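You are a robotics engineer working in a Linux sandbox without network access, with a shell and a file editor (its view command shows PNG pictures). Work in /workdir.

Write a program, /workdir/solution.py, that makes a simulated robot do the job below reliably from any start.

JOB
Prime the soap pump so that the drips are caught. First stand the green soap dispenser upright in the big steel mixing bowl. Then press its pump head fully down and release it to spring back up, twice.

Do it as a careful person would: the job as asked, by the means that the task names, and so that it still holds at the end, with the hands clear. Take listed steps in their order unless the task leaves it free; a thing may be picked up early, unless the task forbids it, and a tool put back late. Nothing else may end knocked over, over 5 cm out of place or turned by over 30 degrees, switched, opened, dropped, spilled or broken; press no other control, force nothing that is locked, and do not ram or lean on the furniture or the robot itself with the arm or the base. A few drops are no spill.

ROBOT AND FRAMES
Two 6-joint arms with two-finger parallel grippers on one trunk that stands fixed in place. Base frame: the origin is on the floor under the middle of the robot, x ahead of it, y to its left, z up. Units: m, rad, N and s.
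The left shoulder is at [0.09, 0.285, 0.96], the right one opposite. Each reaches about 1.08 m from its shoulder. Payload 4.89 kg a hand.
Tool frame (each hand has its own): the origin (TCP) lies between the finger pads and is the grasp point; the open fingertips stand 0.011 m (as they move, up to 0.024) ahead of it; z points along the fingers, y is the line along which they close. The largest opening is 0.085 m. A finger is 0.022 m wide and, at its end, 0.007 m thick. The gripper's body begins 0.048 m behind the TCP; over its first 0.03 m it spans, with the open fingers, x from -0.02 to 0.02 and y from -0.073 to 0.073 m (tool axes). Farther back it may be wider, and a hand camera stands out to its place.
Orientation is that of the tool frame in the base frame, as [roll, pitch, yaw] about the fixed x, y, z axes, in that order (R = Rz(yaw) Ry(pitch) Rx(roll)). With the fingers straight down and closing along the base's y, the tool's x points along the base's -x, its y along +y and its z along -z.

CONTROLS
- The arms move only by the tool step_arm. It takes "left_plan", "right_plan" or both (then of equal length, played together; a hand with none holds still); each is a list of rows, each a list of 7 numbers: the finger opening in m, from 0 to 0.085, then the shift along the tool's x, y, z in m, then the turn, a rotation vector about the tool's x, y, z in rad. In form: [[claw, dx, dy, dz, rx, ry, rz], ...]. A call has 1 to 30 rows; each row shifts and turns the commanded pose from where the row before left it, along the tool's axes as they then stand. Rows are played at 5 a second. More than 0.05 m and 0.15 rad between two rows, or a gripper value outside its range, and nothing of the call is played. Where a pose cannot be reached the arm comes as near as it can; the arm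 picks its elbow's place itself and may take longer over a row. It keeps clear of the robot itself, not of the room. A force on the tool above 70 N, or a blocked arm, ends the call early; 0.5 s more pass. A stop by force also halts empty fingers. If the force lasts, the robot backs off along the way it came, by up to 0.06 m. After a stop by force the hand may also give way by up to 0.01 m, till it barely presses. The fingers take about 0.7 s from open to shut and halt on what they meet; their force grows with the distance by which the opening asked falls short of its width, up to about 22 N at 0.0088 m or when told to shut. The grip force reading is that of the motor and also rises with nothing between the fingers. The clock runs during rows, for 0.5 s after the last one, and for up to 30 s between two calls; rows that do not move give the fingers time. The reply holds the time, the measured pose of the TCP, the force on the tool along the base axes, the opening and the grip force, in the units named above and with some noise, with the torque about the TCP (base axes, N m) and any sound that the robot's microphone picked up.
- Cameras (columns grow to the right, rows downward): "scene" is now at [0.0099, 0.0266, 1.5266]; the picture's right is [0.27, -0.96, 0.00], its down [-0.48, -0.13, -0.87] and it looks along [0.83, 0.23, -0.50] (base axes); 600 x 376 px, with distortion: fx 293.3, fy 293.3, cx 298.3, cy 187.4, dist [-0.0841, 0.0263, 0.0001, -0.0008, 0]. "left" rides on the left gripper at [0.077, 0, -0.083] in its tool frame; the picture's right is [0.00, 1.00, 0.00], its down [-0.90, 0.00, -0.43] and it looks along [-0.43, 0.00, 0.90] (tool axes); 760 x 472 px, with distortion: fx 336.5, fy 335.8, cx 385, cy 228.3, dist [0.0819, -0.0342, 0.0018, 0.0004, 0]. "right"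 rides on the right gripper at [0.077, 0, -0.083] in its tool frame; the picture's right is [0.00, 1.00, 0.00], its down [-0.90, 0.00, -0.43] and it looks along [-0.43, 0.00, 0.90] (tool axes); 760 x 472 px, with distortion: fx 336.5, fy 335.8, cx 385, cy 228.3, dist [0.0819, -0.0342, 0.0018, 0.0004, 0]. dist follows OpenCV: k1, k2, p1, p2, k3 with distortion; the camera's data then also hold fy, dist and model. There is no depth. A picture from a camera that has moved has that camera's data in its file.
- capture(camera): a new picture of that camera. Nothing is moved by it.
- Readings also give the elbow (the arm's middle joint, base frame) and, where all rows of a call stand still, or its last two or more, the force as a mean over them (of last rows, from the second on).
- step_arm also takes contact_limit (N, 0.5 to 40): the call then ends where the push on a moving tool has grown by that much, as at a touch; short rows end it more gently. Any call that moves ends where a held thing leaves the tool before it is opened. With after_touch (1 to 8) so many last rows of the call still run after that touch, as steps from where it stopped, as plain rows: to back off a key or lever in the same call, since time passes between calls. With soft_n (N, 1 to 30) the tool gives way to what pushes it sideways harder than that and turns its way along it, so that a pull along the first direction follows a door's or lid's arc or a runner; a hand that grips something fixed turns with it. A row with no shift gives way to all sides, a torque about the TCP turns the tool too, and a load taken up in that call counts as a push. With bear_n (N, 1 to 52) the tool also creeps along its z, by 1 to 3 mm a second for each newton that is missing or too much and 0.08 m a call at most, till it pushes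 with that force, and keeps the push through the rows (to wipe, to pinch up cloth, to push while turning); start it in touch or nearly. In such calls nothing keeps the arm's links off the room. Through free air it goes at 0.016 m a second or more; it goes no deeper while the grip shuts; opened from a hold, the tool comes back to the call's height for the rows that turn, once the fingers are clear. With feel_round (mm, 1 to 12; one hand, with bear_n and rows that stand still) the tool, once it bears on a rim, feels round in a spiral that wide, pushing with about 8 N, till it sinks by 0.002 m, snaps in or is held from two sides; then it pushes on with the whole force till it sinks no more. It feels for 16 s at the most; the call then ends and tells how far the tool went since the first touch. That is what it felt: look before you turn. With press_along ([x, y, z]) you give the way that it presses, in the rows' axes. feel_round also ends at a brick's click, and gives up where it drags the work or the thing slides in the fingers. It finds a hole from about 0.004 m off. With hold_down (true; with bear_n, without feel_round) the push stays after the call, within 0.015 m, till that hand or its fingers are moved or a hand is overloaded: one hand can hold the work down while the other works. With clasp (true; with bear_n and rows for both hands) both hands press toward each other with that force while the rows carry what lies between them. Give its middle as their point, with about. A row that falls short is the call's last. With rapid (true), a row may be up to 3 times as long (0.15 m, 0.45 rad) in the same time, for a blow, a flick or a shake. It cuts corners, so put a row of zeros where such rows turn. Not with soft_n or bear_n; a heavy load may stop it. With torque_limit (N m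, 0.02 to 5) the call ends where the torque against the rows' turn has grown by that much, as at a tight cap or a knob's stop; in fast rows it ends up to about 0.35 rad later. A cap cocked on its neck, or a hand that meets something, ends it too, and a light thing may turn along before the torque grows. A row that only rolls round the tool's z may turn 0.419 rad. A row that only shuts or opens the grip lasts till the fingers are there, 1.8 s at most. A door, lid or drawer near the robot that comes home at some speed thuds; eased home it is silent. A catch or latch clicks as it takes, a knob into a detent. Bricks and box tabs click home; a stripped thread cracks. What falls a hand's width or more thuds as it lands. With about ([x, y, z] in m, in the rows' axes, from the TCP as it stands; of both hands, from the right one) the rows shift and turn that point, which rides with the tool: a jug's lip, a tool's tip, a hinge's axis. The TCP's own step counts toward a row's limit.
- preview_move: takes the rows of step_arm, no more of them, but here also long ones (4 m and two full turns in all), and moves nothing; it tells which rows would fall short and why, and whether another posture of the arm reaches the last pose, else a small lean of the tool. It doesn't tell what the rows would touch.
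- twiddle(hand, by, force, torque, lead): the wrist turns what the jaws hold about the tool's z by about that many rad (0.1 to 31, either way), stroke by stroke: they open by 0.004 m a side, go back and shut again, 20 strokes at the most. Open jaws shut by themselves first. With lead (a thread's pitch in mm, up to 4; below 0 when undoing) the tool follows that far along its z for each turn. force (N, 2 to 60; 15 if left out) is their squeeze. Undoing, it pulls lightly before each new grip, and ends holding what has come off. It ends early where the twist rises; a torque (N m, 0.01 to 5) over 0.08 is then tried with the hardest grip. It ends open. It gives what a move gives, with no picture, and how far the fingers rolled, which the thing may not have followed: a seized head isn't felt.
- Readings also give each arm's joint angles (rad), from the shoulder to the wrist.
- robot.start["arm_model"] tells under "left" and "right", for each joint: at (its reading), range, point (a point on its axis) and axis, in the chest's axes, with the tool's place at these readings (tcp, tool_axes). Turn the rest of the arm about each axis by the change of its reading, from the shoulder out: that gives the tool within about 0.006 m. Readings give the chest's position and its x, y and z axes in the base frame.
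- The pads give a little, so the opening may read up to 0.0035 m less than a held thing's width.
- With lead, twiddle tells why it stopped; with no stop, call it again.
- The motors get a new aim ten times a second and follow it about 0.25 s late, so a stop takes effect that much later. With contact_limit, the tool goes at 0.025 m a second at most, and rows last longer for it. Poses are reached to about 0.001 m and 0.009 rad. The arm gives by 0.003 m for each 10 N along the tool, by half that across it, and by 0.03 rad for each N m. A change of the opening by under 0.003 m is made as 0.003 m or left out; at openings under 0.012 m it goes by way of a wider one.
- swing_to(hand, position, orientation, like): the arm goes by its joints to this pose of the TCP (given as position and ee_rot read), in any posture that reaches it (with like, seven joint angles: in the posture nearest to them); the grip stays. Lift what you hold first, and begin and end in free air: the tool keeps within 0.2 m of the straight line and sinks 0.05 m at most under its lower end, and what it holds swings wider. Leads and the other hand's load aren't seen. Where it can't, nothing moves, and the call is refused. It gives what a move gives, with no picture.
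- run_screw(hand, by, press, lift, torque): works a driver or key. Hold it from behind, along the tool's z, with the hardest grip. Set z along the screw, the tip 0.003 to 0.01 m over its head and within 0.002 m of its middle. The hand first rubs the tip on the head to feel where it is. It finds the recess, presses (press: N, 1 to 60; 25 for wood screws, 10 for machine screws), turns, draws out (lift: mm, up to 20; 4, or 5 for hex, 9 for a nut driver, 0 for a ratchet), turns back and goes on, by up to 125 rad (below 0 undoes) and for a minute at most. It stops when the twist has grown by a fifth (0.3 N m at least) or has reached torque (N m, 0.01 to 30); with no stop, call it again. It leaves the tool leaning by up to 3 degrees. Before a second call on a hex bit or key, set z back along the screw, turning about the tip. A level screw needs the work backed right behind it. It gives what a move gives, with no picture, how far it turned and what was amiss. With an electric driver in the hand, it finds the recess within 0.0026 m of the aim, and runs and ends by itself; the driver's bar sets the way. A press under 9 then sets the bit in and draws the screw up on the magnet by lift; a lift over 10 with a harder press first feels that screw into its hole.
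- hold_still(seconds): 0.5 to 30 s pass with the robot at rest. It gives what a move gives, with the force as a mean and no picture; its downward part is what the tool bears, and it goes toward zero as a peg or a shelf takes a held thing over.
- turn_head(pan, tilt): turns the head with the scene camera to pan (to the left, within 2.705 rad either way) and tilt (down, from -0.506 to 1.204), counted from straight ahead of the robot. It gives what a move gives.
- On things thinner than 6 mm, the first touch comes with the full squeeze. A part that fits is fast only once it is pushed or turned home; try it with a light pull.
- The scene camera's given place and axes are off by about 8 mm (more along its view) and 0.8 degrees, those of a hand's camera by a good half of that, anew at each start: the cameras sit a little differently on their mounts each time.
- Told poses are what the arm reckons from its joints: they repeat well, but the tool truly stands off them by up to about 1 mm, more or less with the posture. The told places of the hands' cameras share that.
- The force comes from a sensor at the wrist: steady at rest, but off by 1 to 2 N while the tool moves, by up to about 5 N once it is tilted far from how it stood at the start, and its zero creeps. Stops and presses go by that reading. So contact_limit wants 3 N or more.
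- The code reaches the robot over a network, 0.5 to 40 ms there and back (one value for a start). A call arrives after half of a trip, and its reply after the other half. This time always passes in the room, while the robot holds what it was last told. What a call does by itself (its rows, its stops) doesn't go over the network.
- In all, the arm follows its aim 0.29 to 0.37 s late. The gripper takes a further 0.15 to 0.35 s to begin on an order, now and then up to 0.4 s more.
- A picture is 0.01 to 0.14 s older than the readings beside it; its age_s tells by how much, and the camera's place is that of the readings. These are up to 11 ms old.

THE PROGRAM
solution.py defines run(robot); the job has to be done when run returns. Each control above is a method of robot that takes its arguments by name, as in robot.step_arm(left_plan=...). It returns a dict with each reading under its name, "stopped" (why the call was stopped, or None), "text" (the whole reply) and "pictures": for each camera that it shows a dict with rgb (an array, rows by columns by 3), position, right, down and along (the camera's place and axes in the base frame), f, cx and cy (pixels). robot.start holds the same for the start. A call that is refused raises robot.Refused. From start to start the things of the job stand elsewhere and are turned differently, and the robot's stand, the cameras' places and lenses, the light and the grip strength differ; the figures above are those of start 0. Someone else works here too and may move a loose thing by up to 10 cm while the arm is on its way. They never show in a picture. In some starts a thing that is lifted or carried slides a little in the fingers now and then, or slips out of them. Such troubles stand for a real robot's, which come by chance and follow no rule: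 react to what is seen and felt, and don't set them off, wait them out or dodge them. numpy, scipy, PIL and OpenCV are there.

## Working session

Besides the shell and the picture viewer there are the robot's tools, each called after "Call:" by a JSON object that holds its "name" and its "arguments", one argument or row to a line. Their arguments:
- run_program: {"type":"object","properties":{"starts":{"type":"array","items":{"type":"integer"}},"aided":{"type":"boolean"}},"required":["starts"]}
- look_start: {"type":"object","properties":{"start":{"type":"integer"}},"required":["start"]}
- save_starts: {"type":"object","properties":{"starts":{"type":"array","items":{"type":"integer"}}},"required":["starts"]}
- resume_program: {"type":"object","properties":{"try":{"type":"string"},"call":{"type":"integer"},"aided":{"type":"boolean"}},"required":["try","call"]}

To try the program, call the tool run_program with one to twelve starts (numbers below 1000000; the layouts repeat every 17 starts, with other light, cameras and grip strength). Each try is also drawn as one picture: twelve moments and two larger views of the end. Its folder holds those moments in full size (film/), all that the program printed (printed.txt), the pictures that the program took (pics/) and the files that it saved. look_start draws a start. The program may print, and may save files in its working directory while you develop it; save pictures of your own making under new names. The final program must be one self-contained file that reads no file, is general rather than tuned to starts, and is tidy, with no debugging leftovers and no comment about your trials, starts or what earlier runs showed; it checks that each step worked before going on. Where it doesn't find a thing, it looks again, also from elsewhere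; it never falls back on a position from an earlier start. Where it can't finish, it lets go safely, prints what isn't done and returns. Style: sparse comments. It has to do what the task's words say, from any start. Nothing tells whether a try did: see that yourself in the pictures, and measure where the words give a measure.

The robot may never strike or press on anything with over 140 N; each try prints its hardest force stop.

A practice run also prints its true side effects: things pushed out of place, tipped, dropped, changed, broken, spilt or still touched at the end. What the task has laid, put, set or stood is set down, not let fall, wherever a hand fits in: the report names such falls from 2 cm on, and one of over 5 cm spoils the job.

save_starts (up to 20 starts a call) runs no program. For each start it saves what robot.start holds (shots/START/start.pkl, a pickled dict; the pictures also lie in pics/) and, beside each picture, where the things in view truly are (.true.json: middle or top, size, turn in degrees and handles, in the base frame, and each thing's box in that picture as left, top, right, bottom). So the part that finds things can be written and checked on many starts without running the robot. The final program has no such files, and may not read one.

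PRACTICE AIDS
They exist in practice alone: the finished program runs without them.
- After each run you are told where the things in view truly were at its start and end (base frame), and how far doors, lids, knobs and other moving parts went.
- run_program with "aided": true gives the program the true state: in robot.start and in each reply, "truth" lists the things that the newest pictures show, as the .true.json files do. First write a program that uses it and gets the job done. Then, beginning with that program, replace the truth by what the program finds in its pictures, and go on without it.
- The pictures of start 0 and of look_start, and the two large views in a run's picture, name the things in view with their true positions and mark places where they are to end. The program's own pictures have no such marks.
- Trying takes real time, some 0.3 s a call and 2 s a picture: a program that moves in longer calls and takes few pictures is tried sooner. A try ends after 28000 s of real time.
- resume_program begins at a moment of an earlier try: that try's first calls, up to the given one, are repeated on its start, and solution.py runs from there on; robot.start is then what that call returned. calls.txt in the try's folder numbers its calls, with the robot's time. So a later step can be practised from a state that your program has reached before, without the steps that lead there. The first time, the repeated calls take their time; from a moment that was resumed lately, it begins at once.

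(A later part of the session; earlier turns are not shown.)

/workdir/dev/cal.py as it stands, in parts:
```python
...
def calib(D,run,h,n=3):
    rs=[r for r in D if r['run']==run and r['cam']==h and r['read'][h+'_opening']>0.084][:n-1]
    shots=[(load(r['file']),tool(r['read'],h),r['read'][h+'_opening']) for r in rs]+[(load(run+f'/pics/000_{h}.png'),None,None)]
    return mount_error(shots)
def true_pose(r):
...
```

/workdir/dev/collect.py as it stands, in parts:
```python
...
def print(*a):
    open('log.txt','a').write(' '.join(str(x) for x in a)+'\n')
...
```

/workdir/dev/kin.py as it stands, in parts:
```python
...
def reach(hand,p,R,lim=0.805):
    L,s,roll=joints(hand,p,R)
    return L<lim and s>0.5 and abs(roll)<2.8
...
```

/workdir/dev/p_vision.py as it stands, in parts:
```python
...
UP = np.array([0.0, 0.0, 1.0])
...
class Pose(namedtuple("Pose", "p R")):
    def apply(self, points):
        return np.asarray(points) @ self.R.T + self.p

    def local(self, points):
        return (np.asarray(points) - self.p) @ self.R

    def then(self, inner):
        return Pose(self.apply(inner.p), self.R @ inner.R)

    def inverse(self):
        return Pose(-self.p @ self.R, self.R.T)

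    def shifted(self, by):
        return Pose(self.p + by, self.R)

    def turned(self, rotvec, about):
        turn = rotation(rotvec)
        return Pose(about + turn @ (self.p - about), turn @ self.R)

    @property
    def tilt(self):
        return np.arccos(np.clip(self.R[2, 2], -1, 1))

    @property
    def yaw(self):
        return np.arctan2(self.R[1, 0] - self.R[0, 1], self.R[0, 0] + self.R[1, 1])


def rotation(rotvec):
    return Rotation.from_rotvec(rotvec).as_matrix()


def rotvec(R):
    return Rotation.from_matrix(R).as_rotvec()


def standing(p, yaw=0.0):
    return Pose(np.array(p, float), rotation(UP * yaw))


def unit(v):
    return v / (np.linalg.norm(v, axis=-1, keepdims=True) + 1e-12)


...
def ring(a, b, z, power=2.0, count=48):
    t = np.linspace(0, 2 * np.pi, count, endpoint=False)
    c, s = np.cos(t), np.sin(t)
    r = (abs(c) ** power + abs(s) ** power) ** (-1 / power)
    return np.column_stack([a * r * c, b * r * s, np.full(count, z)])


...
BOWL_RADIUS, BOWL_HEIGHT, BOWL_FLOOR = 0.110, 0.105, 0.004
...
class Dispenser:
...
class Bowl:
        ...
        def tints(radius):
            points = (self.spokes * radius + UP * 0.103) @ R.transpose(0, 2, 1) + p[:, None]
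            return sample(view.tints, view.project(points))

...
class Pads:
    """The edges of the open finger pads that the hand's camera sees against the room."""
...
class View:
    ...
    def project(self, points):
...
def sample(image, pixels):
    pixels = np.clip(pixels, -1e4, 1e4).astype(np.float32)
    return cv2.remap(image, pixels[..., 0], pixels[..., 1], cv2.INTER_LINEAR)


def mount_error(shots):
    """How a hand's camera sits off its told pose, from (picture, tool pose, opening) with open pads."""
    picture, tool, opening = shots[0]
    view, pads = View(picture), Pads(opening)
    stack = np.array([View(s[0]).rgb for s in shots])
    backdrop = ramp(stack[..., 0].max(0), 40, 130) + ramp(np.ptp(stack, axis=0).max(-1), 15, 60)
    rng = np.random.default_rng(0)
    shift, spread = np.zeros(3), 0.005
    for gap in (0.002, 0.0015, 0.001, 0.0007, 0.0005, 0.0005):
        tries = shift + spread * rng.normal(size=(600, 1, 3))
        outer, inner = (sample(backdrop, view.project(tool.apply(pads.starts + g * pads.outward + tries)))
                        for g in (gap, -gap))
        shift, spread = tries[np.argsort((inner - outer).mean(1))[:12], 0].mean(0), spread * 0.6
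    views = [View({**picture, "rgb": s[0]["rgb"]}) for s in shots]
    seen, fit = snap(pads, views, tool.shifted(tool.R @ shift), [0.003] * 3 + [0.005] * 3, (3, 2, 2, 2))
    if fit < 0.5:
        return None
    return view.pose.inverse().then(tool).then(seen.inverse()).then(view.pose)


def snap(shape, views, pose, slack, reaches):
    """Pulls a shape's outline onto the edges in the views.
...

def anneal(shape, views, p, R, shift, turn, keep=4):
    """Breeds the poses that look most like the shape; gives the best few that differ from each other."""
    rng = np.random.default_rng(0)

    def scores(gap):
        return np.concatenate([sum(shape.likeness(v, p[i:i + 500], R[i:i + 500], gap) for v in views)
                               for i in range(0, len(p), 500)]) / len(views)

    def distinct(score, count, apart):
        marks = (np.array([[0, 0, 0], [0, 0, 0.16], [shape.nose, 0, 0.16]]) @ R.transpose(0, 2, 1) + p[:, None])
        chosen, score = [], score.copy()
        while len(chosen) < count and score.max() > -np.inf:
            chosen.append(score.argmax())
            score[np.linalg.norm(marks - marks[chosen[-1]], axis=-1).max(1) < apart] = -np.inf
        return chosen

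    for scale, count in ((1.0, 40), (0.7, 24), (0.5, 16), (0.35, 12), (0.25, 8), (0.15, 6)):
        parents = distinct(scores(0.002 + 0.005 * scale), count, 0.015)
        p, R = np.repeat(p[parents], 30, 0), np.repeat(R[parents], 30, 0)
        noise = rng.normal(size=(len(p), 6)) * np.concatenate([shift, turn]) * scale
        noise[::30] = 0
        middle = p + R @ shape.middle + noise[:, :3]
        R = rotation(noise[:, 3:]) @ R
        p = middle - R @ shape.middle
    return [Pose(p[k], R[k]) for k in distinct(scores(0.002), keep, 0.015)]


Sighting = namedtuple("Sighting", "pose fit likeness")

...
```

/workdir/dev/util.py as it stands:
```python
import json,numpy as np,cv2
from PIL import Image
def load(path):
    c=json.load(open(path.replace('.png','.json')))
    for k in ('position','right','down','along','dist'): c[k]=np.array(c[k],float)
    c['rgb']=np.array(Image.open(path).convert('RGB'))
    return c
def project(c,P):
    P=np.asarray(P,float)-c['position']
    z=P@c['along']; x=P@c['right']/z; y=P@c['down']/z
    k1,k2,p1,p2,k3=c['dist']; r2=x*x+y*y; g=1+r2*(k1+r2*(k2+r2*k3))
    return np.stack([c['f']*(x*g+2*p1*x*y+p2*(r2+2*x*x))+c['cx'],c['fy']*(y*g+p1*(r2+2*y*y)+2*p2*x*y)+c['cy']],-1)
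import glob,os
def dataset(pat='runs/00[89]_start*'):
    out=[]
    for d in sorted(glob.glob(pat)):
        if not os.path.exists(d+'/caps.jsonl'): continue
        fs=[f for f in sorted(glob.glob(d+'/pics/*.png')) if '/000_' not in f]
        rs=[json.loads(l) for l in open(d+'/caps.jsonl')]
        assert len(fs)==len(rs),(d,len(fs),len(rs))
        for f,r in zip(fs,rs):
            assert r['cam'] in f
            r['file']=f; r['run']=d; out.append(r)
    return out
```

```bash
cd /workdir; python3 - <<'E'
s=open('dev/p_vision.py').read()
a=s.index("Sighting = namedtuple")
s=s[:a]+'''class Sighting(namedtuple("Sighting", "pose fit likeness")):
    @property
    def merit(self):
        return self.fit + 0.6 * self.likeness


def judge(shape, views, guess, slack):
    pose, fit = snap(shape, views, guess, slack, (12, 8, 5, 3, 2, 2))
    likeness = np.mean([shape.likeness(v, pose.p[None], pose.R[None], 0.003)[0] for v in views])
    return Sighting(pose, fit, likeness)


def best_of(sightings):
    return max(sightings, key=lambda s: s.merit)


# ---------------------------------------------------------------- finding things

DISPENSER, BOWL = Dispenser(), Bowl()
FLAT = (0.008, 0.008, 0.001, 0.0, 0.0, 0.0)
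ON_LEVEL = (0.008, 0.008, 0.001, 0.0, 0.0, 0.15)
UPRIGHT = (0.008, 0.008, 0.008, 0.0, 0.0, 0.15)
ANY_WAY = (0.008, 0.008, 0.008, 0.1, 0.1, 0.15)
CLOSE_BY = (0.004, 0.004, 0.004, 0.1, 0.1, 0.1)


def workspace(step, heights):
    return np.stack(np.meshgrid(np.arange(0.4, 1.25, step), np.arange(-0.9, 0.9, step), heights), -1)


def green_spots(views, heights, count):
    """Places around the arms that look green from all the views, the greenest first."""
    grid = workspace(0.012, heights)
    grid = grid.reshape(len(grid), -1, 3)
    score = np.zeros(grid.shape[:2])
    for view in views:
        near, far = (sample(cv2.GaussianBlur(view.tints[..., 0], (0, 0), s), view.project(grid)) for s in (9, 4))
        score += np.sqrt(np.where(np.linalg.norm(grid - view.eye, axis=-1) < 0.6, near, far) + 0.01)
    grid, score, spots = grid.reshape(-1, 3), score.ravel(), []
    for _ in range(count):
        spots.append(grid[score.argmax()])
        score[np.linalg.norm(grid - spots[-1], axis=1) < 0.09] = 0
    return spots


def fit_standing(view, spot, level=None):
    rng = np.random.default_rng(0)
    free = np.array([1, 1, level is None])
    foot = np.append(spot[:2], spot[2] - 0.06 if level is None else level)
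    p = foot + 0.02 * free * rng.normal(size=(2000, 3))
    R = rotation(rng.uniform(-np.pi, np.pi, (len(p), 1)) * UP)
    guesses = anneal(DISPENSER, [view], p, R, 0.008 * free, UP * 0.3, keep=2)
    guesses.append(guesses[0].turned(UP * np.pi, guesses[0].p))
    return best_of([judge(DISPENSER, [view], g, UPRIGHT if level is None else ON_LEVEL) for g in guesses])


def fit_fallen(view, spot):
    rng = np.random.default_rng(0)
    middle = spot + 0.016 * rng.normal(size=(5000, 3))
    R = Rotation.random(len(middle), random_state=0).as_matrix()
    guesses = anneal(DISPENSER, [view], middle - 0.06 * R[:, :, 2], R, [0.008] * 3, [0.2] * 3, keep=4)
    best = best_of([judge(DISPENSER, [view], g, ANY_WAY) for g in guesses]).pose
    spun = [best.turned(best.R[:, 2] * a, best.p) for a in np.radians([0, -35, 35, 145, 180, 215])]
    return best_of([judge(DISPENSER, [view], g, ANY_WAY) for g in spun])


def fit_about(view, guesses):
    p, R = (np.array(v) for v in zip(*guesses))
    bred = anneal(DISPENSER, [view], p, R, [0.003] * 3, [0.06] * 3, keep=2)
    return best_of([judge(DISPENSER, [view], g, CLOSE_BY) for g in [guesses[0], *bred]])


def fit_bowl(views, table, last=None):
    p = workspace(0.015, [table]).reshape(-1, 3)
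    if last is not None:
        p = p[np.linalg.norm(p - last.p, axis=1) < 0.2]
    guesses = anneal(BOWL, views, p, np.tile(np.eye(3), (len(p), 1, 1)), [0.008, 0.008, 0], [0] * 3, keep=3)
    return best_of([judge(BOWL, views, g, FLAT) for g in guesses + ([last] if last else [])])
'''
s=s.replace("def anneal(shape, views, p, R, shift, turn, keep=4):","def anneal(shape, views, p, R, shift, turn, keep):")
s=s.replace('''def unit(v):''','''def between(a, b, step, turn):
    """Even steps from pose a to pose b, without a."""
    spin = rotvec(b.R @ a.R.T)
    count = int(max(np.linalg.norm(b.p - a.p) / step, np.linalg.norm(spin) / turn)) + 1
    return [Pose(a.p + (b.p - a.p) * s, rotation(spin * s) @ a.R) for s in np.arange(1, count + 1) / count]


def along(poses, step=0.04, turn=0.25):
    return [pose for a, b in zip(poses, poses[1:]) for pose in between(a, b, step, turn)]


def flat_gap(a, b):
    return np.linalg.norm(a[..., :2] - b[..., :2], axis=-1)


def unit(v):''')
s=s.replace('''    @property
    def tilt(self):''','''    def at_height(self, z):
        return Pose(np.append(self.p[:2], z), self.R)

    @property
    def tilt(self):''')
open('dev/p_vision.py','w').write(s)
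E
cat > dev/p_motion.py <<'E'


# ---------------------------------------------------------------- arms

OPEN, NARROW, SHUT = 0.085, 0.06, 0.0
FINGERTIP = 0.024
LOOKOUTS = [  # x, y outward, z, heading inward, tilt
    (0.52, 0.42, 1.20, 0.5, 0.5), (0.60, 0.30, 1.25, 0.1, 0.3), (0.50, 0.50, 1.22, -0.2, 0.6)]


class GiveUp(Exception):
    pass


def tool_rot(heading, tilt):
    """Fingers down, leaning by tilt toward the heading; the camera trails behind."""
    return rotation(UP * heading) @ rotation([0, -tilt, 0]) @ np.diag([-1.0, 1.0, -1.0])


class Arm:
    def __init__(self, robot, name):
        self.robot, self.name, self.reading = robot, name, robot.start
        self.side = 1 if name == "left" else -1
        self.base = np.array([0.06, 0.42 * self.side, 0.96])
        self.mount, self.shots = None, [robot.start["pictures"][name]]
        self.parked = False

    @property
    def pose(self):
        angles = self.reading[self.name + "_ee_rot"]
        return Pose(np.array(self.reading[self.name + "_position"], float),
                    Rotation.from_euler("xyz", angles).as_matrix())

    @property
    def opening(self):
        return self.reading[self.name + "_opening"]

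    @property
    def upward_force(self):
        return self.reading[self.name + "_ft_force"][2]

    def bearing(self, point):
        return np.arctan2(point[1] - self.base[1], point[0] - self.base[0])

    def wrist(self, tool):
        """The last and the first wrist joint's place, and the axis of the arm's hinges."""
        last = tool.p - 0.242 * tool.R[:, 2]
        angle = self.bearing(last) + self.side * np.arcsin(min(1, 0.134 / flat_gap(last, self.base)))
        hinge = np.array([-np.sin(angle), np.cos(angle), 0])
        return last, last - 0.1 * unit(np.cross(tool.R[:, 2], hinge)), hinge

    def reaches(self, tool, spare=0.0):
        last, first, hinge = self.wrist(tool)
        stretch = np.linalg.norm(first + 0.134 * self.side * hinge - self.base)
        roll = np.arccos(np.clip(unit(first - last) @ tool.R[:, 0], -1, 1))
        return 0.2 < stretch < 0.805 - spare and abs(hinge @ tool.R[:, 2]) < 0.86 and roll < 2.9 - 10 * spare

    def bulk(self, tool, opening):
        """The hand and the wrist as balls: their middles and radii."""
        y = opening / 2
        finger = np.array([[0, y + 0.004, 0.008, 0.011], [0, y + 0.006, -0.015, 0.013], [0, 0.052, -0.05, 0.022]])
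        hand = np.vstack([finger, finger * [1, -1, 1, 1], [0.077, 0, -0.092, 0.028],
                          [0, 0, -0.085, 0.038], [0, 0, -0.135, 0.045], [0, 0, -0.185, 0.045]])
        last, first, hinge = self.wrist(tool)
        joints = [last, first, first + 0.134 * self.side * hinge]
        return np.vstack([tool.apply(hand[:, :3]), joints]), np.append(hand[:, 3], [0.055] * 3)

    def follow(self, poses, claw, **options):
        """Goes through the poses and comes to rest; False if the robot cut that short."""
        steps = [a.inverse().then(b) for a, b in zip([self.pose, *poses], poses)]
        rows = [[claw, *s.p.tolist(), *rotvec(s.R).tolist()] for s in steps] + [[claw] + [0.0] * 6] * 2
        self.parked = False
        for i in range(0, len(rows), 30):
            self.reading = self.robot.step_arm(**{self.name + "_plan": rows[i:i + 30]}, **options)
            if self.reading["stopped"]:
                return False
        return True

    def move(self, goal, claw, step=0.03, **options):
        return self.follow(between(self.pose, goal, step, 0.13), claw, **options)

    def rise(self, by, claw, step=0.02, **options):
        return self.move(self.pose.shifted(UP * by), claw, step, **options)

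    def grip(self, claw):
        self.follow([self.pose] * 3, claw)

    def wait(self, seconds):
        self.reading = self.robot.hold_still(seconds=seconds)

    def back_off(self, claw):
        self.move(self.pose.shifted(-0.09 * self.pose.R[:, 2]), claw)

    def travel(self, goal, claw, ceiling):
        """Goes to a pose through free air, crossing no lower than the ceiling."""
        def raised(pose):
            return pose.shifted(max(ceiling - pose.p[2], 0) * (UP - 0.4 * unit(pose.p - self.base)))

        stops = [self.pose, raised(self.pose), raised(goal), goal]
        if not all(map(self.reaches, along(stops[1:3]))):
            middle = self.base + 0.8 * ((stops[1].p + stops[2].p) / 2 - self.base)
            stops.insert(2, Pose(middle, tool_rot(self.bearing(middle), 0.3)).at_height(max(middle[2], ceiling)))
        if not self.follow(along(stops, 0.045, 0.13), claw):
            raise GiveUp(f"the {self.name} arm was stopped on its way")

    def park(self, lookout=0):
        x, y, z, heading, tilt = LOOKOUTS[lookout]
        goal = Pose(np.array([x, y * self.side, z]), tool_rot(-heading * self.side, tilt))
        if not self.parked or np.linalg.norm(goal.p - self.pose.p) > 0.02:
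            self.travel(goal, OPEN, min(self.pose.p[2] + 0.1, z))
        self.parked = True

    def look(self):
        picture = self.robot.capture(camera=self.name)["pictures"][self.name]
        if self.mount is None and self.opening > OPEN - 0.002:
            self.shots = [picture, *self.shots[:2]]
            self.mount = mount_error(self.shots, self.pose, self.opening)
        return View(picture, self.mount)


# ---------------------------------------------------------------- grasps

COLLAR_HEIGHT, HEAD_HEIGHT = 0.1255, 0.1653
COLLAR_OPENINGS = (0.028, 0.034)
HAND_BOXES = np.array([  # one half of a hand that holds the collar, in the tool's frame
    [[-0.011, 0.015, -0.015], [0.011, 0.060, 0.024]], [[-0.02, 0.015, -0.06], [0.02, 0.073, -0.015]],
    [[-0.02, -1.0, -0.1], [0.02, 0.073, -0.048]]])


def collar_grasps():
    """Tool poses in the dispenser's frame that hold its collar clear of the pump head, each with a cost."""
    head = np.vstack([DISPENSER.head.grid.reshape(-1, 3), [0.035, 0, 0.145]])
    grasps = []
    for heading in np.radians(np.arange(0, 360, 10)):
        for tilt in np.radians(np.arange(-70, 71, 10)):
            R = tool_rot(heading, tilt)
            grasp = Pose(UP * COLLAR_HEIGHT - 0.008 * R[:, 2], R)
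            points = grasp.local(head)[:, None]
            points[..., 1] = abs(points[..., 1])
            outside = np.maximum(np.maximum(HAND_BOXES[:, 0] - points, points - HAND_BOXES[:, 1]), 0)
            gap = np.linalg.norm(outside, axis=-1).min()
            if gap > 0.0012:
                grasps.append((grasp, abs(tilt - 0.35) - 250 * min(gap, 0.0035)))
    return grasps


GRASPS = collar_grasps()
E
python3 - <<'E'
s=open('/workdir/dev/p_vision.py').read()
s=s.replace('''def mount_error(shots):
    """How a hand's camera sits off its told pose, from (picture, tool pose, opening) with open pads."""
    picture, tool, opening = shots[0]
    view, pads = View(picture), Pads(opening)
    stack = np.array([View(s[0]).rgb for s in shots])
''','''def mount_error(pictures, tool, opening):
    """How a hand's camera sits off its told pose, from pictures of the open pads; the first is taken at tool."""
    views = [View({**pictures[0], "rgb": picture["rgb"]}) for picture in pictures]
    view, pads = views[0], Pads(opening)
    stack = np.array([v.rgb for v in views])
''')
s=s.replace('''    views = [View({**picture, "rgb": s[0]["rgb"]}) for s in shots]
''','')
open('/workdir/dev/p_vision.py','w').write(s)
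s=open('/workdir/dev/cal.py').read()
s=s.replace("return mount_error(shots)","return mount_error([x[0] for x in shots],*shots[0][1:])")
open('/workdir/dev/cal.py','w').write(s)
E
cat > dev/t.py <<'E'
import numpy as np
from scipy.spatial.transform import Rotation as Rot
exec(open('dev/p_vision.py').read()+open('dev/p_motion.py').read())
exec(open('dev/kin.py').read())
class R_: start={'pictures':{'left':0,'right':0}}
rng=np.random.default_rng(0); bad=0; n=0
for h in ('left','right'):
    a=Arm(R_,h)
    for i in range(3000):
        P=Pose(rng.uniform([0.5,-0.6,0.8],[1.1,0.6,1.2]),tool_rot(rng.uniform(-3.14,3.14),rng.uniform(-1.2,1.2)))
        x,y=a.reaches(P),reach(h,P.p,P.R); n+=x
        if x!=y: bad+=1; L=joints(h,P.p,P.R); (2.78<abs(L[2])<2.92 or 0.49<L[1]<0.52) or print(x,y,L)
print(bad,n,len(GRASPS))
import collections
d=collections.defaultdict(list)
for g,c in GRASPS:
    y=g.R[:,1]; h=np.degrees(np.arctan2(-y[0],y[1])); t=np.degrees(np.arcsin(g.R[:,2]@[np.cos(np.radians(h)),np.sin(np.radians(h)),0]))
    d[round(t)].append(round(h))
for t in sorted(d): print(t,sorted(x for x in d[t] if x>=0))
E
python3 dev/t.py
```

```text
False True (np.float64(0.18961185313235712), np.float64(0.8349962789516909), np.float64(-0.3445861428706018))
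False True (np.float64(0.1876346224213389), np.float64(0.7435002441002614), np.float64(2.3863067926877983))
False True (np.float64(0.17205974455147197), np.float64(0.6062475939197387), np.float64(2.263211296829482))
95 2139 194
-70 [0, 10, 70, 80, 90, 100, 110, 120, 130, 140, 150, 160, 170, 180]
-60 [0, 10, 90, 100, 110, 120, 130, 140, 150, 160, 170, 180]
-50 [0, 10, 120, 130, 140, 150, 160, 170, 180]
-40 [0, 10, 150, 160, 170, 180]
-30 [0, 10, 160, 170, 180]
-20 [0, 10, 170, 180]
-10 [0, 10, 170, 180]
0 [0, 10, 170, 180]
10 [0, 10, 170, 180]
20 [0, 10, 170, 180]
30 [0, 10, 20, 170, 180]
40 [0, 10, 20, 30, 170, 180]
50 [0, 10, 20, 30, 40, 50, 60, 170, 180]
60 [0, 10, 20, 30, 40, 50, 60, 70, 80, 90, 170, 180]
70 [0, 10, 20, 30, 40, 50, 60, 70, 80, 90, 100, 110, 170, 180]
```

```bash
cd /workdir; cat > dev/p_job.py <<'E'


# ---------------------------------------------------------------- the job

LOW, HIGH = 0.025, BOWL_HEIGHT + 0.025  # heights of the carried dispenser's foot over the table
BESIDE_BOWL = BOWL_RADIUS + 0.065
STANDOFF = 0.10
SPARE_REACH = 0.01
PRESSES = 2


def made_upright(pose):
    return standing(pose.p, pose.yaw)


def is_upright(pose):
    return pose.tilt < np.radians(5)


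def is_dispenser(sighting):
    return sighting.fit > 0.62 and sighting.likeness > 0.75


class Job:
    def __init__(self, robot):
        self.robot = robot
        self.arms = [Arm(robot, "left"), Arm(robot, "right")]
        self.table = self.dispenser = self.bowl = None
        self.overview = []
        self.held = None  # the dispenser's pose in the frame of the tool that holds it
        self.set_down, self.presses = False, 0

    def do(self):
        self.robot.turn_head(pan=0.0, tilt=0.7)
        for _ in range(14):
            self.find_things()
            if not (self.stands_in_bowl() and self.set_down):
                self.move_dispenser()
            elif self.presses < PRESSES:
                self.prime()
            else:
                return
        raise GiveUp("too many attempts")

    def undone(self):
        steps = [] if self.stands_in_bowl() else ["standing the dispenser in the bowl"]
        return steps + [f"press {n + 1} of the pump" for n in range(self.presses, PRESSES)]

    def clear_hands(self):
        for arm in self.arms:
            if self.held is not None and arm.opening < NARROW / 1.5 and not arm.parked:
                self.let_go(arm)
            arm.park()

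    def other(self, arm):
        return self.arms[arm is self.arms[0]]

    def reach_out(self, arm, goal, claw):
        self.other(arm).park()
        arm.travel(goal, claw, goal.p[2] if self.table is None else self.table + 0.25)

    # ------------------------------------------------------------ looking

    def find_things(self):
        if self.dispenser is not None and self.inspect(self.dispenser.apply(UP * 0.06)):
            return
        for lookout in range(len(LOOKOUTS)):
            if any(self.inspect(spot) for spot in self.survey(lookout)):
                return
        self.dispenser = None
        raise GiveUp("the dispenser wasn't found")

    def survey(self, lookout=0):
        """Looks over the whole table; gives the spots where the dispenser may be."""
        for arm in self.arms:
            arm.park(lookout)
        scene = View(self.robot.capture(camera="scene")["pictures"]["scene"])
        self.overview = [arm.look() for arm in self.arms] + [scene]
        heights = np.arange(0.6, 1.05, 0.015) if self.table is None else self.table + np.array([0.03, 0.05, 0.07])
        return green_spots(self.overview, heights, 2)

    def inspect(self, spot):
        """Takes a close look at a spot, from a second side if need be; True if the dispenser is there."""
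        for swerve in (0.0, 0.7):
            arm, tool = self.viewpoint(spot, swerve)
            if arm is None:
                continue
            self.reach_out(arm, tool, OPEN)
            view = arm.look()
            if self.table is not None:
                spot = green_spots([view], [self.table + 0.045], 1)[0]
            seen = self.recognise(view, spot)
            if is_dispenser(seen):
                self.dispenser = seen.pose
                if self.table is None:
                    self.table = seen.pose.p[2]
                self.find_bowl(arm, view)
                return True
        return False

    def viewpoint(self, spot, swerve):
        for distance in (0.19, 0.26, 0.33):
            for arm in sorted(self.arms, key=lambda a: flat_gap(a.base, spot)):
                for tilt in (0.35, 0.6):
                    R = tool_rot(arm.bearing(spot) + swerve * arm.side, tilt)
                    tool = Pose(spot - R @ [0.02, 0, distance], R)
                    if arm.reaches(tool, SPARE_REACH):
                        return arm, tool
        return None, None

    def recognise(self, view, spot):
        if self.table is None:
            return fit_standing(view, spot)
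        seen = fit_standing(view, spot, self.table + BOWL_FLOOR / 2)
        if is_dispenser(seen):
            loose = judge(DISPENSER, [view], seen.pose, (0.008, 0.008, 0.002, 0.1, 0.1, 0.1))
            if loose.fit > 0.72:
                return loose
        return best_of([seen, fit_fallen(view, spot)])

    def find_bowl(self, arm, view):
        """Updates the bowl's place; False if it isn't seen standing level."""
        views = [view, self.other(arm).look()] if self.bowl else self.overview[:2]
        seen = fit_bowl(views, self.table, self.bowl)
        if seen.fit < 0.45:
            return False
        close = judge(BOWL, [view], seen.pose, FLAT)
        self.bowl = (close if close.fit > 0.6 else seen).pose
        return True

    def search_bowl(self):
        for lookout in range(len(LOOKOUTS)):
            self.survey(lookout)
            seen = fit_bowl(self.overview[:2], self.table)
            if seen.fit > 0.45:
                self.bowl = seen.pose
                return
        raise GiveUp("the bowl wasn't found")

    def in_bowl(self, pose):
        return flat_gap(pose.p, self.bowl.p) < BOWL_RADIUS

    def stands_in_bowl(self):
        return (self.dispenser is not None and self.bowl is not None and is_upright(self.dispenser)
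                and flat_gap(self.dispenser.p, self.bowl.p) < 0.02)

    def table_is_bare(self, place):
        points = np.vstack([ring(r, r, self.table, count=16) for r in (0.02, 0.04, 0.055)]) + place * [1, 1, 0]
        points = points[flat_gap(points, self.dispenser.apply(UP * 0.06)) > 0.06]
        wood = np.max([sample(v.tints[..., 2], v.project(points[None]))[0] for v in self.overview], 0) \
            if len(points) else 1
        return np.mean(wood) > 0.75

    # ------------------------------------------------------------ planning

    def can_take(self, arm, tools, opening, spare=SPARE_REACH):
        """Whether the arm reaches all these poses, clear of the table and the bowl."""
        def clear(tool):
            middles, radii = arm.bulk(tool, opening)
            gaps = np.minimum(middles[:, 2] - self.table, BOWL.distance(middles - self.bowl.p))
            return (gaps - radii).min() > 0.003

        return all(arm.reaches(tool, spare) for tool in tools) and all(map(clear, tools))

    def nearest_seat(self, pose):
        """The upright pose near a given one in which the dispenser can stand."""
        if self.in_bowl(pose):
            return standing(self.bowl.p + UP * BOWL_FLOOR, pose.yaw)
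        outward = (pose.p - self.bowl.p) * [1, 1, 0]
        return standing(self.bowl.p + unit(outward) * max(np.linalg.norm(outward), BESIDE_BOWL), pose.yaw)

    def lifted(self, pose):
        seat = self.nearest_seat(pose)
        return seat.at_height(max(seat.p[2] + LOW, pose.p[2]))

    def route(self, start, goal):
        """The stops of the carried dispenser, up to the one over the goal. It stays low where it can."""
        low, high = self.table + LOW, self.table + HIGH
        if self.in_bowl(start) and self.in_bowl(goal):
            return [goal.at_height(start.p[2])]
        last_low = goal.at_height(low)
        if self.in_bowl(goal):
            last_low = last_low.shifted(unit((start.p - goal.p) * [1, 1, 0]) * BESIDE_BOWL)
        way = np.linspace(start.p, last_low.p, 8)
        if flat_gap(way, self.bowl.p).min() < BESIDE_BOWL - 0.02 or not all(map(self.table_is_bare, way)):
            return [start.at_height(high), goal.at_height(high)]
        return [last_low, last_low.at_height(high), goal.at_height(high)] if self.in_bowl(goal) else [last_low]

    def can_carry(self, arm, grasp, start, goal, spare=SPARE_REACH):
        return (self.can_take(arm, [goal.then(grasp)], OPEN, spare) and self.can_take(
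            arm, [p.then(grasp) for p in along([start, *self.route(start, goal)])], COLLAR_OPENINGS[1], spare))

    def goal_in_bowl(self, arm, grasp, start, spare=SPARE_REACH):
        for turn in sorted(np.radians(np.arange(-170, 171, 10)), key=abs):
            goal = standing(self.bowl.p + UP * BOWL_FLOOR, start.yaw + turn)
            if self.can_carry(arm, grasp, start, goal, spare):
                return goal
        return None

    def goal_on_table(self, arm, grasp, start):
        """A place where the dispenser can be set down, to be taken to the bowl with a new grasp."""
        taker = min(self.arms, key=lambda a: flat_gap(a.base, self.bowl.p))
        places = workspace(0.04, [self.table]).reshape(-1, 3)
        places = places[flat_gap(places, self.bowl.p) > BESIDE_BOWL + 0.04]
        cost = flat_gap(places, start.p) + flat_gap(places, self.bowl.p) + 0.5 * flat_gap(places, taker.base)
        for place in places[np.argsort(cost)[:250]]:
            if flat_gap(place, taker.base) > 0.92 or not self.table_is_bare(place):
                continue
            for turn in np.radians([0, 180, 30, -30, 150, 210]):
                goal = standing(place, taker.bearing(place) + turn)
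                if self.can_carry(arm, grasp, start, goal) and self.plan_pickup(goal, self.goal_in_bowl, [taker]):
                    return goal
        return None

    def plan_pickup(self, pose, find_goal, arms):
        """The handiest arm and grasp for the dispenser at a pose with which find_goal succeeds."""
        def cost(option):
            arm, grasp, grasp_cost = option
            tool = pose.then(grasp)
            return grasp_cost + 2 * abs(tool.R[2, 1]) + flat_gap(arm.wrist(tool)[1], arm.base)

        options = [(arm, *g) for arm in arms for g in GRASPS if arm.reaches(pose.then(g[0]), SPARE_REACH)]
        for arm, grasp, _ in sorted(options, key=cost):
            if self.can_pick(arm, grasp, pose) and find_goal(arm, grasp, self.lifted(pose)):
                return arm, grasp
        return None

    def can_pick(self, arm, grasp, pose, spare=SPARE_REACH):
        tool = pose.then(grasp)
        approach = [tool.shifted(-back * tool.R[:, 2]) for back in (0, 0.03, 0.06, STANDOFF)]
        lifting = [p.then(grasp) for p in along([pose, self.lifted(pose)])]
        return (self.can_take(arm, approach, OPEN if is_upright(pose) else NARROW, spare)
                and self.can_take(arm, lifting, COLLAR_OPENINGS[1], spare))

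    # ------------------------------------------------------------ standing it in the bowl

    def move_dispenser(self):
        if self.bowl is None:
            self.search_bowl()
        plan = (self.plan_pickup(self.dispenser, self.goal_in_bowl, self.arms)
                or self.plan_pickup(self.dispenser, self.goal_on_table, self.arms))
        reseating = self.stands_in_bowl()
        if plan is None and not reseating:
            raise GiveUp("no grasp takes the dispenser to the bowl")
        self.set_down = reseating
        if plan and self.pick_up(*plan):
            self.deliver(plan[0])

    def pick_up(self, arm, grasp):
        claw = OPEN if is_upright(self.dispenser) else NARROW
        tool = self.dispenser.then(grasp)
        self.reach_out(arm, tool.shifted(-STANDOFF * tool.R[:, 2]), claw)
        if not (self.still_there(arm, 0.015) and self.can_pick(arm, grasp, self.dispenser, 0.0)):
            return False
        tool = self.dispenser.then(grasp)
        arm.move(tool.shifted(-0.07 * tool.R[:, 2]), claw)
        if not (arm.move(tool, claw, step=0.005, contact_limit=4) and self.still_there(arm, 0.01)):
            arm.back_off(claw)
            return False
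        tool = self.dispenser.then(grasp)
        if np.linalg.norm(tool.p - arm.pose.p) > 0.002:
            arm.move(Pose(tool.p, arm.pose.R), claw, step=0.005)
        arm.grip(SHUT)
        if not self.has_collar(arm):
            print("missed the collar")
            arm.grip(claw)
            arm.back_off(claw)
            return False
        self.held = arm.pose.inverse().then(self.dispenser)
        return True

    def still_there(self, arm, tolerance):
        seen = fit_about(arm.look(), [self.dispenser])
        marks = np.array([[0, 0, COLLAR_HEIGHT], [0.037, 0, HEAD_HEIGHT]])
        shift = np.linalg.norm(seen.pose.apply(marks) - self.dispenser.apply(marks), axis=1).max()
        if seen.fit < 0.5 or shift > tolerance:
            print("the dispenser isn't where it was")
            return False
        self.dispenser = made_upright(seen.pose) if seen.pose.tilt < np.radians(2) else seen.pose
        return True

    @staticmethod
    def has_collar(arm):
        return COLLAR_OPENINGS[0] < arm.opening < COLLAR_OPENINGS[1]

    def in_hand(self, arm):
        return arm.pose.then(self.held)

    def check_hold(self, arm):
        """Looks how the dispenser has slid or swung in the fingers."""
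        view, pose, tool = arm.look(), self.in_hand(arm), arm.pose
        collar = pose.apply(UP * COLLAR_HEIGHT)
        slides = (0, 0.005, 0.01) if self.has_collar(arm) else np.arange(0.015, 0.05, 0.004)
        seen = fit_about(view, [pose.shifted(-slide * pose.R[:, 2]).turned(swing * tool.R[:, 1], collar)
                                for slide in slides for swing in sorted(np.arange(-10, 11) * 0.07, key=abs)])
        if seen.fit > 0.5:
            self.held = tool.inverse().then(seen.pose)
        return view

    def carry(self, arm, stops, gripping):
        """Carries the dispenser through the stops for as long as gripping(arm) holds."""
        for stop in stops:
            poses = [p.then(self.held.inverse()) for p in between(self.in_hand(arm), stop, 0.025, 0.12)]
            for part in np.array_split(np.arange(len(poses)), (len(poses) + 7) // 8):
                if not (arm.follow([poses[i] for i in part], SHUT) and gripping(arm)):
                    return False
        return True

    def deliver(self, arm):
        """Takes the held dispenser into the bowl or, where this grasp can't, to a place on the way."""
        going = self.carry(arm, [self.lifted(self.in_hand(arm))], self.has_collar)
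        for _ in range(5):
            if not going:
                print("the dispenser slipped")
                break
            self.find_bowl(arm, self.check_hold(arm))
            start, grasp = self.in_hand(arm), self.held.inverse()
            if not is_upright(start):
                going = self.carry(arm, [self.lifted(start)], self.has_collar)
                continue
            goal = (self.goal_in_bowl(arm, grasp, start, 0.005 * (not self.in_bowl(start)))
                    or self.goal_on_table(arm, grasp, start))
            if goal is None:
                break
            going = self.carry(arm, self.route(start, goal), self.has_collar)
            if going and (flat_gap(start.p, goal.p) < 0.02 or not self.in_bowl(goal)):
                if self.lower(arm, goal):
                    self.set_down = self.in_bowl(goal)
                    return self.release(arm)
                going = self.has_collar(arm) and arm.rise(LOW, SHUT)
        self.let_go(arm)

    def lower(self, arm, goal):
        """Lowers the dispenser until it stands; True if that is felt at the goal's height."""
        if not self.carry(arm, [goal.shifted(UP * 0.012)], self.has_collar):
            return False
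        touched = not arm.rise(-0.022, SHUT, step=0.004, contact_limit=4)
        return touched and self.has_collar(arm) and abs(self.in_hand(arm).p[2] - goal.p[2]) < 0.008

    def let_go(self, arm):
        """Sets down what may still hang in the fingers, without leaning on the pump head, and opens."""
        def holds_something(arm):
            return arm.opening > 0.003

        if holds_something(arm):
            self.check_hold(arm)
            pose = self.in_hand(arm)
            seat = self.nearest_seat(pose)
            if pose.p[2] > self.table + BOWL_HEIGHT / 2:
                self.carry(arm, [made_upright(pose).at_height(self.table + HIGH), seat.at_height(self.table + HIGH)],
                           holds_something)
            elif not self.in_bowl(pose):
                seat = made_upright(pose).at_height(self.table)
            resting = is_upright(pose) and pose.p[2] < seat.p[2] + 0.004
            if not resting and holds_something(arm) and self.carry(arm, [seat.shifted(UP * 0.01)], holds_something):
                arm.rise(-0.012, SHUT, step=0.003, contact_limit=3)
        self.release(arm)

    def release(self, arm):
        pose = self.in_hand(arm)
        self.dispenser, self.held = made_upright(pose).at_height(self.table), None
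        arm.grip(OPEN)
        arm.back_off(OPEN)

    # ------------------------------------------------------------ priming the pump

    def prime(self):
        top = made_upright(self.dispenser).at_height(self.table + BOWL_FLOOR).apply(UP * HEAD_HEIGHT)
        arm, touch = self.plan_press(top)
        self.reach_out(arm, touch.shifted(UP * 0.05), SHUT)
        if self.still_there(arm, 0.006):
            while self.presses < PRESSES and self.stroke(arm, touch):
                pass
            arm.move(touch.shifted(UP * 0.05), SHUT)

    def plan_press(self, top):
        """An arm and its pose with the shut fingertips just on the pump head."""
        for tilt in np.radians([0, 8, 16, 24, 32, 40]):
            for arm in sorted(self.arms, key=lambda a: flat_gap(a.base, top)):
                R = tool_rot(arm.bearing(top), tilt)
                touch = Pose(top - R @ [0.011 if tilt else 0, 0, FINGERTIP], R)
                if self.can_take(arm, [touch.shifted(UP * z) for z in (0.05, -0.03)], SHUT):
                    return arm, touch
        raise GiveUp("the pump head is out of reach")

    def stroke(self, arm, touch):
        """Presses the pump head down to its stop and lets it up again, both checked by feel."""
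        arm.move(touch.shifted(UP * 0.008), SHUT, step=0.01)
        free, depth = arm.upward_force, -0.008

        def push(to):
            nonlocal depth
            arm.rise(depth - to, SHUT, step=0.005)
            depth = to
            return arm.upward_force - free

        spring = next((f for f in map(push, (0.007, 0.010, 0.013)) if f > 2), 0)
        mark, at_stop = depth, False
        if spring:
            push(mark + 0.015)
            while not at_stop and depth < mark + 0.03 and 2 < arm.upward_force - free < 45:
                height = arm.pose.p[2]
                push(depth + 0.003)
                at_stop = height - arm.pose.p[2] < 0.0009
        travel, force = touch.p[2] - arm.pose.p[2], arm.upward_force - free
        pressed = at_stop and 0.008 < travel < 0.02
        if pressed:
            self.presses += 1
            print(f"press {self.presses}: down {1000 * travel:.0f} mm to the stop, {force:.0f} N")
            if push(mark) < 0.3 * spring:
                arm.wait(3.0)
            sprang_back = arm.upward_force - free > 0.3 * spring
        push(-0.012)
        arm.wait(0.5)
        return pressed and sprang_back


def run(robot):
    job = Job(robot)
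    try:
        job.do()
    except (GiveUp, robot.Refused) as reason:
        print(f"stopped because {reason}; not done:", ", ".join(job.undone()) or "the last check")
    try:
        job.clear_hands()
    except (GiveUp, robot.Refused) as reason:
        print(f"the hands may not be clear: {reason}")
E
cat > dev/build.sh <<'E'
#!/bin/sh
cd /workdir; cat dev/p_vision.py dev/p_motion.py dev/p_job.py > dev/final.py
python3 - "$@" <<'P'
import sys
s=open('dev/final.py').read()
for extra in sys.argv[1:]: s+='\n\n'+open('dev/'+extra+'.py').read()
open('solution.py','w').write(s)
compile(s,'solution.py','exec')
P
E
chmod +x dev/build.sh
cat > dev/trace.py <<'E'
import time as _time, traceback as _tb, builtins as _b
_t0=_time.process_time()
_state={'calls':0,'t':0}
def log(*a):
    open('log.txt','a').write('%3d %5.1f '%(_state['calls'],_state['t'])+' '.join(str(x) for x in a)+'\n')
def print(*a):
    log('PRINT',*a); _b.print(*a)
def _f(x):
    if isinstance(x,Sighting): return 'S(%s fit%.2f like%.2f)'%(_f(x.pose),x.fit,x.likeness)
    if isinstance(x,Pose): return '[%.3f %.3f %.3f y%.0f t%.0f]'%(*x.p,np.degrees(x.yaw),np.degrees(x.tilt))
    if isinstance(x,Arm): return x.name
    if isinstance(x,np.ndarray): return str(np.round(x,3))
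    if isinstance(x,(list,tuple)): return '('+','.join(_f(v) for v in x)+')'
    if isinstance(x,float): return '%.3f'%x
    if isinstance(x,View): return 'view'
    return str(x)
def _wrap(owner,name,pre=False):
    fn=owner[name] if isinstance(owner,dict) else getattr(owner,name)
    def w(*a,**k):
        if pre: log('>',name,*[_f(x) for x in a[1:] if not callable(x)])
        t=_time.process_time(); r=fn(*a,**k); t=_time.process_time()-t
        if not pre or r is not None: log('  ',name,'->',_f(r),'%.1fs'%t if t>1 else '')
        return r
    if isinstance(owner,dict): owner[name]=w
    else: setattr(owner,name,w)
for _n in ('fit_standing','fit_fallen','fit_about','fit_bowl','mount_error'): _wrap(globals(),_n)
for _n in ('inspect','pick_up','carry','lower','let_go','release','prime','survey','move_dispenser'): _wrap(Job,_n,True)
for _n in ('recognise','goal_on_table','plan_press','stroke'): _wrap(Job,_n)
class _Spy:
    def __init__(s,r): s.r=r; s.start=r.start; s.Refused=r.Refused
    def __getattr__(s,n):
        fn=getattr(s.r,n)
        def w(**k):
            r=fn(**k); _state['calls']+=1; _state['t']=r.get('t',_state['t'])
            if n=='step_arm':
                h='left' if 'left_plan' in k else 'right'
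                if r['stopped'] or r[h+'_opening']<0.05: log('       step',h[0],len(k[h+'_plan']),r[h+'_position'],'F',r[h+'_ft_force'],'o',r[h+'_opening'],(r['stopped'] or '')[:75])
            if 'truth' in r and n=='capture':
                T={t['name']:t for t in r['truth']}; d=T.get('soap dispenser'); b=T.get('steel mixing bowl')
                log('       truth',k['camera'],d and (d['centre'],d['yaw'],d['tilt']),b and (b['centre'],b['tilt']))
            return r
        return w
_run=run
def run(robot):
    try: _run(_Spy(robot))
    except Exception: log(_tb.format_exc()); _b.print(_tb.format_exc()[-600:])
    log('cpu %.1f'%(_time.process_time()-_t0))
E
dev/build.sh trace; wc -l dev/final.py
```

```text
1034 dev/final.py
```

Call:
{"name": "run_program", "arguments": {
  "starts": [1,3,4],
  "aided": true
}}

```text
start 1: the program ran to its end; ended at 84 s after 55 calls; force stops 0; side effects: none; picture: runs/010_start1/film.png
truly, at the start (base frame, m): soap dispenser middle [0.78, -0.118, 0.818], turned 178.0 degrees; mixing bowl top [0.845, 0.3, 0.754], turned 93.0 degrees; soap dispenser pump middle [0.79, -0.118, 0.908], slid to -0.0 (shut 0.0, open 0.013); steel mixing bowl middle [0.845, 0.3, 0.802], turned 93.0 degrees
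truly, at the end (base frame, m): soap dispenser middle [0.845, 0.299, 0.822], turned 178.0 degrees; soap dispenser pump middle [0.855, 0.299, 0.912], slid to -0.0 (shut 0.0, open 0.013)
truly, parts that move: soap dispenser pump slides from 0 (shut) to 13 (open) mm: -0 at the start, -0 to 13 on the way, -0 at the end
press 1: down 15 mm to the stop, 21 N
press 2: down 15 mm to the stop, 22 N

start 3: the program ran to its end; ended at 112 s after 73 calls; force stops 0; side effects: none; picture: runs/010_start3/film.png
truly, at the start (base frame, m): soap dispenser middle [0.935, -0.263, 0.818], turned -157.0 degrees; mixing bowl top [0.849, 0.26, 0.754], turned -44.0 degrees; soap dispenser pump middle [0.944, -0.259, 0.908], slid to -0.0 (shut 0.0, open 0.013)
truly, at the end (base frame, m): soap dispenser middle [0.85, 0.259, 0.822], turned -159.0 degrees; soap dispenser pump middle [0.86, 0.263, 0.912], slid to -0.0 (shut 0.0, open 0.013)
truly, parts that move: soap dispenser pump slides from 0 (shut) to 13 (open) mm: -0 at the start, -0 to 13 on the way, -0 at the end
the dispenser slipped
press 1: down 16 mm to the stop, 20 N
press 2: down 16 mm to the stop, 22 N

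start 4: the program ran to its end; ended at 83 s after 53 calls; force stops 0; side effects: none; picture: runs/010_start4/film.png
truly, at the start (base frame, m): soap dispenser middle [0.807, -0.103, 0.818], turned 24.0 degrees; mixing bowl top [0.879, 0.364, 0.754], turned -90.0 degrees; soap dispenser pump middle [0.798, -0.107, 0.908], slid to -0.0 (shut 0.0, open 0.013)
truly, at the end (base frame, m): soap dispenser middle [0.879, 0.365, 0.822], turned 24.0 degrees; soap dispenser pump middle [0.87, 0.361, 0.912], slid to -0.0 (shut 0.0, open 0.013)
truly, parts that move: soap dispenser pump slides from 0 (shut) to 13 (open) mm: -0 at the start, -0 to 13 on the way, -0 at the end
press 1: down 13 mm to the stop, 18 N
press 2: down 13 mm to the stop, 19 N
```

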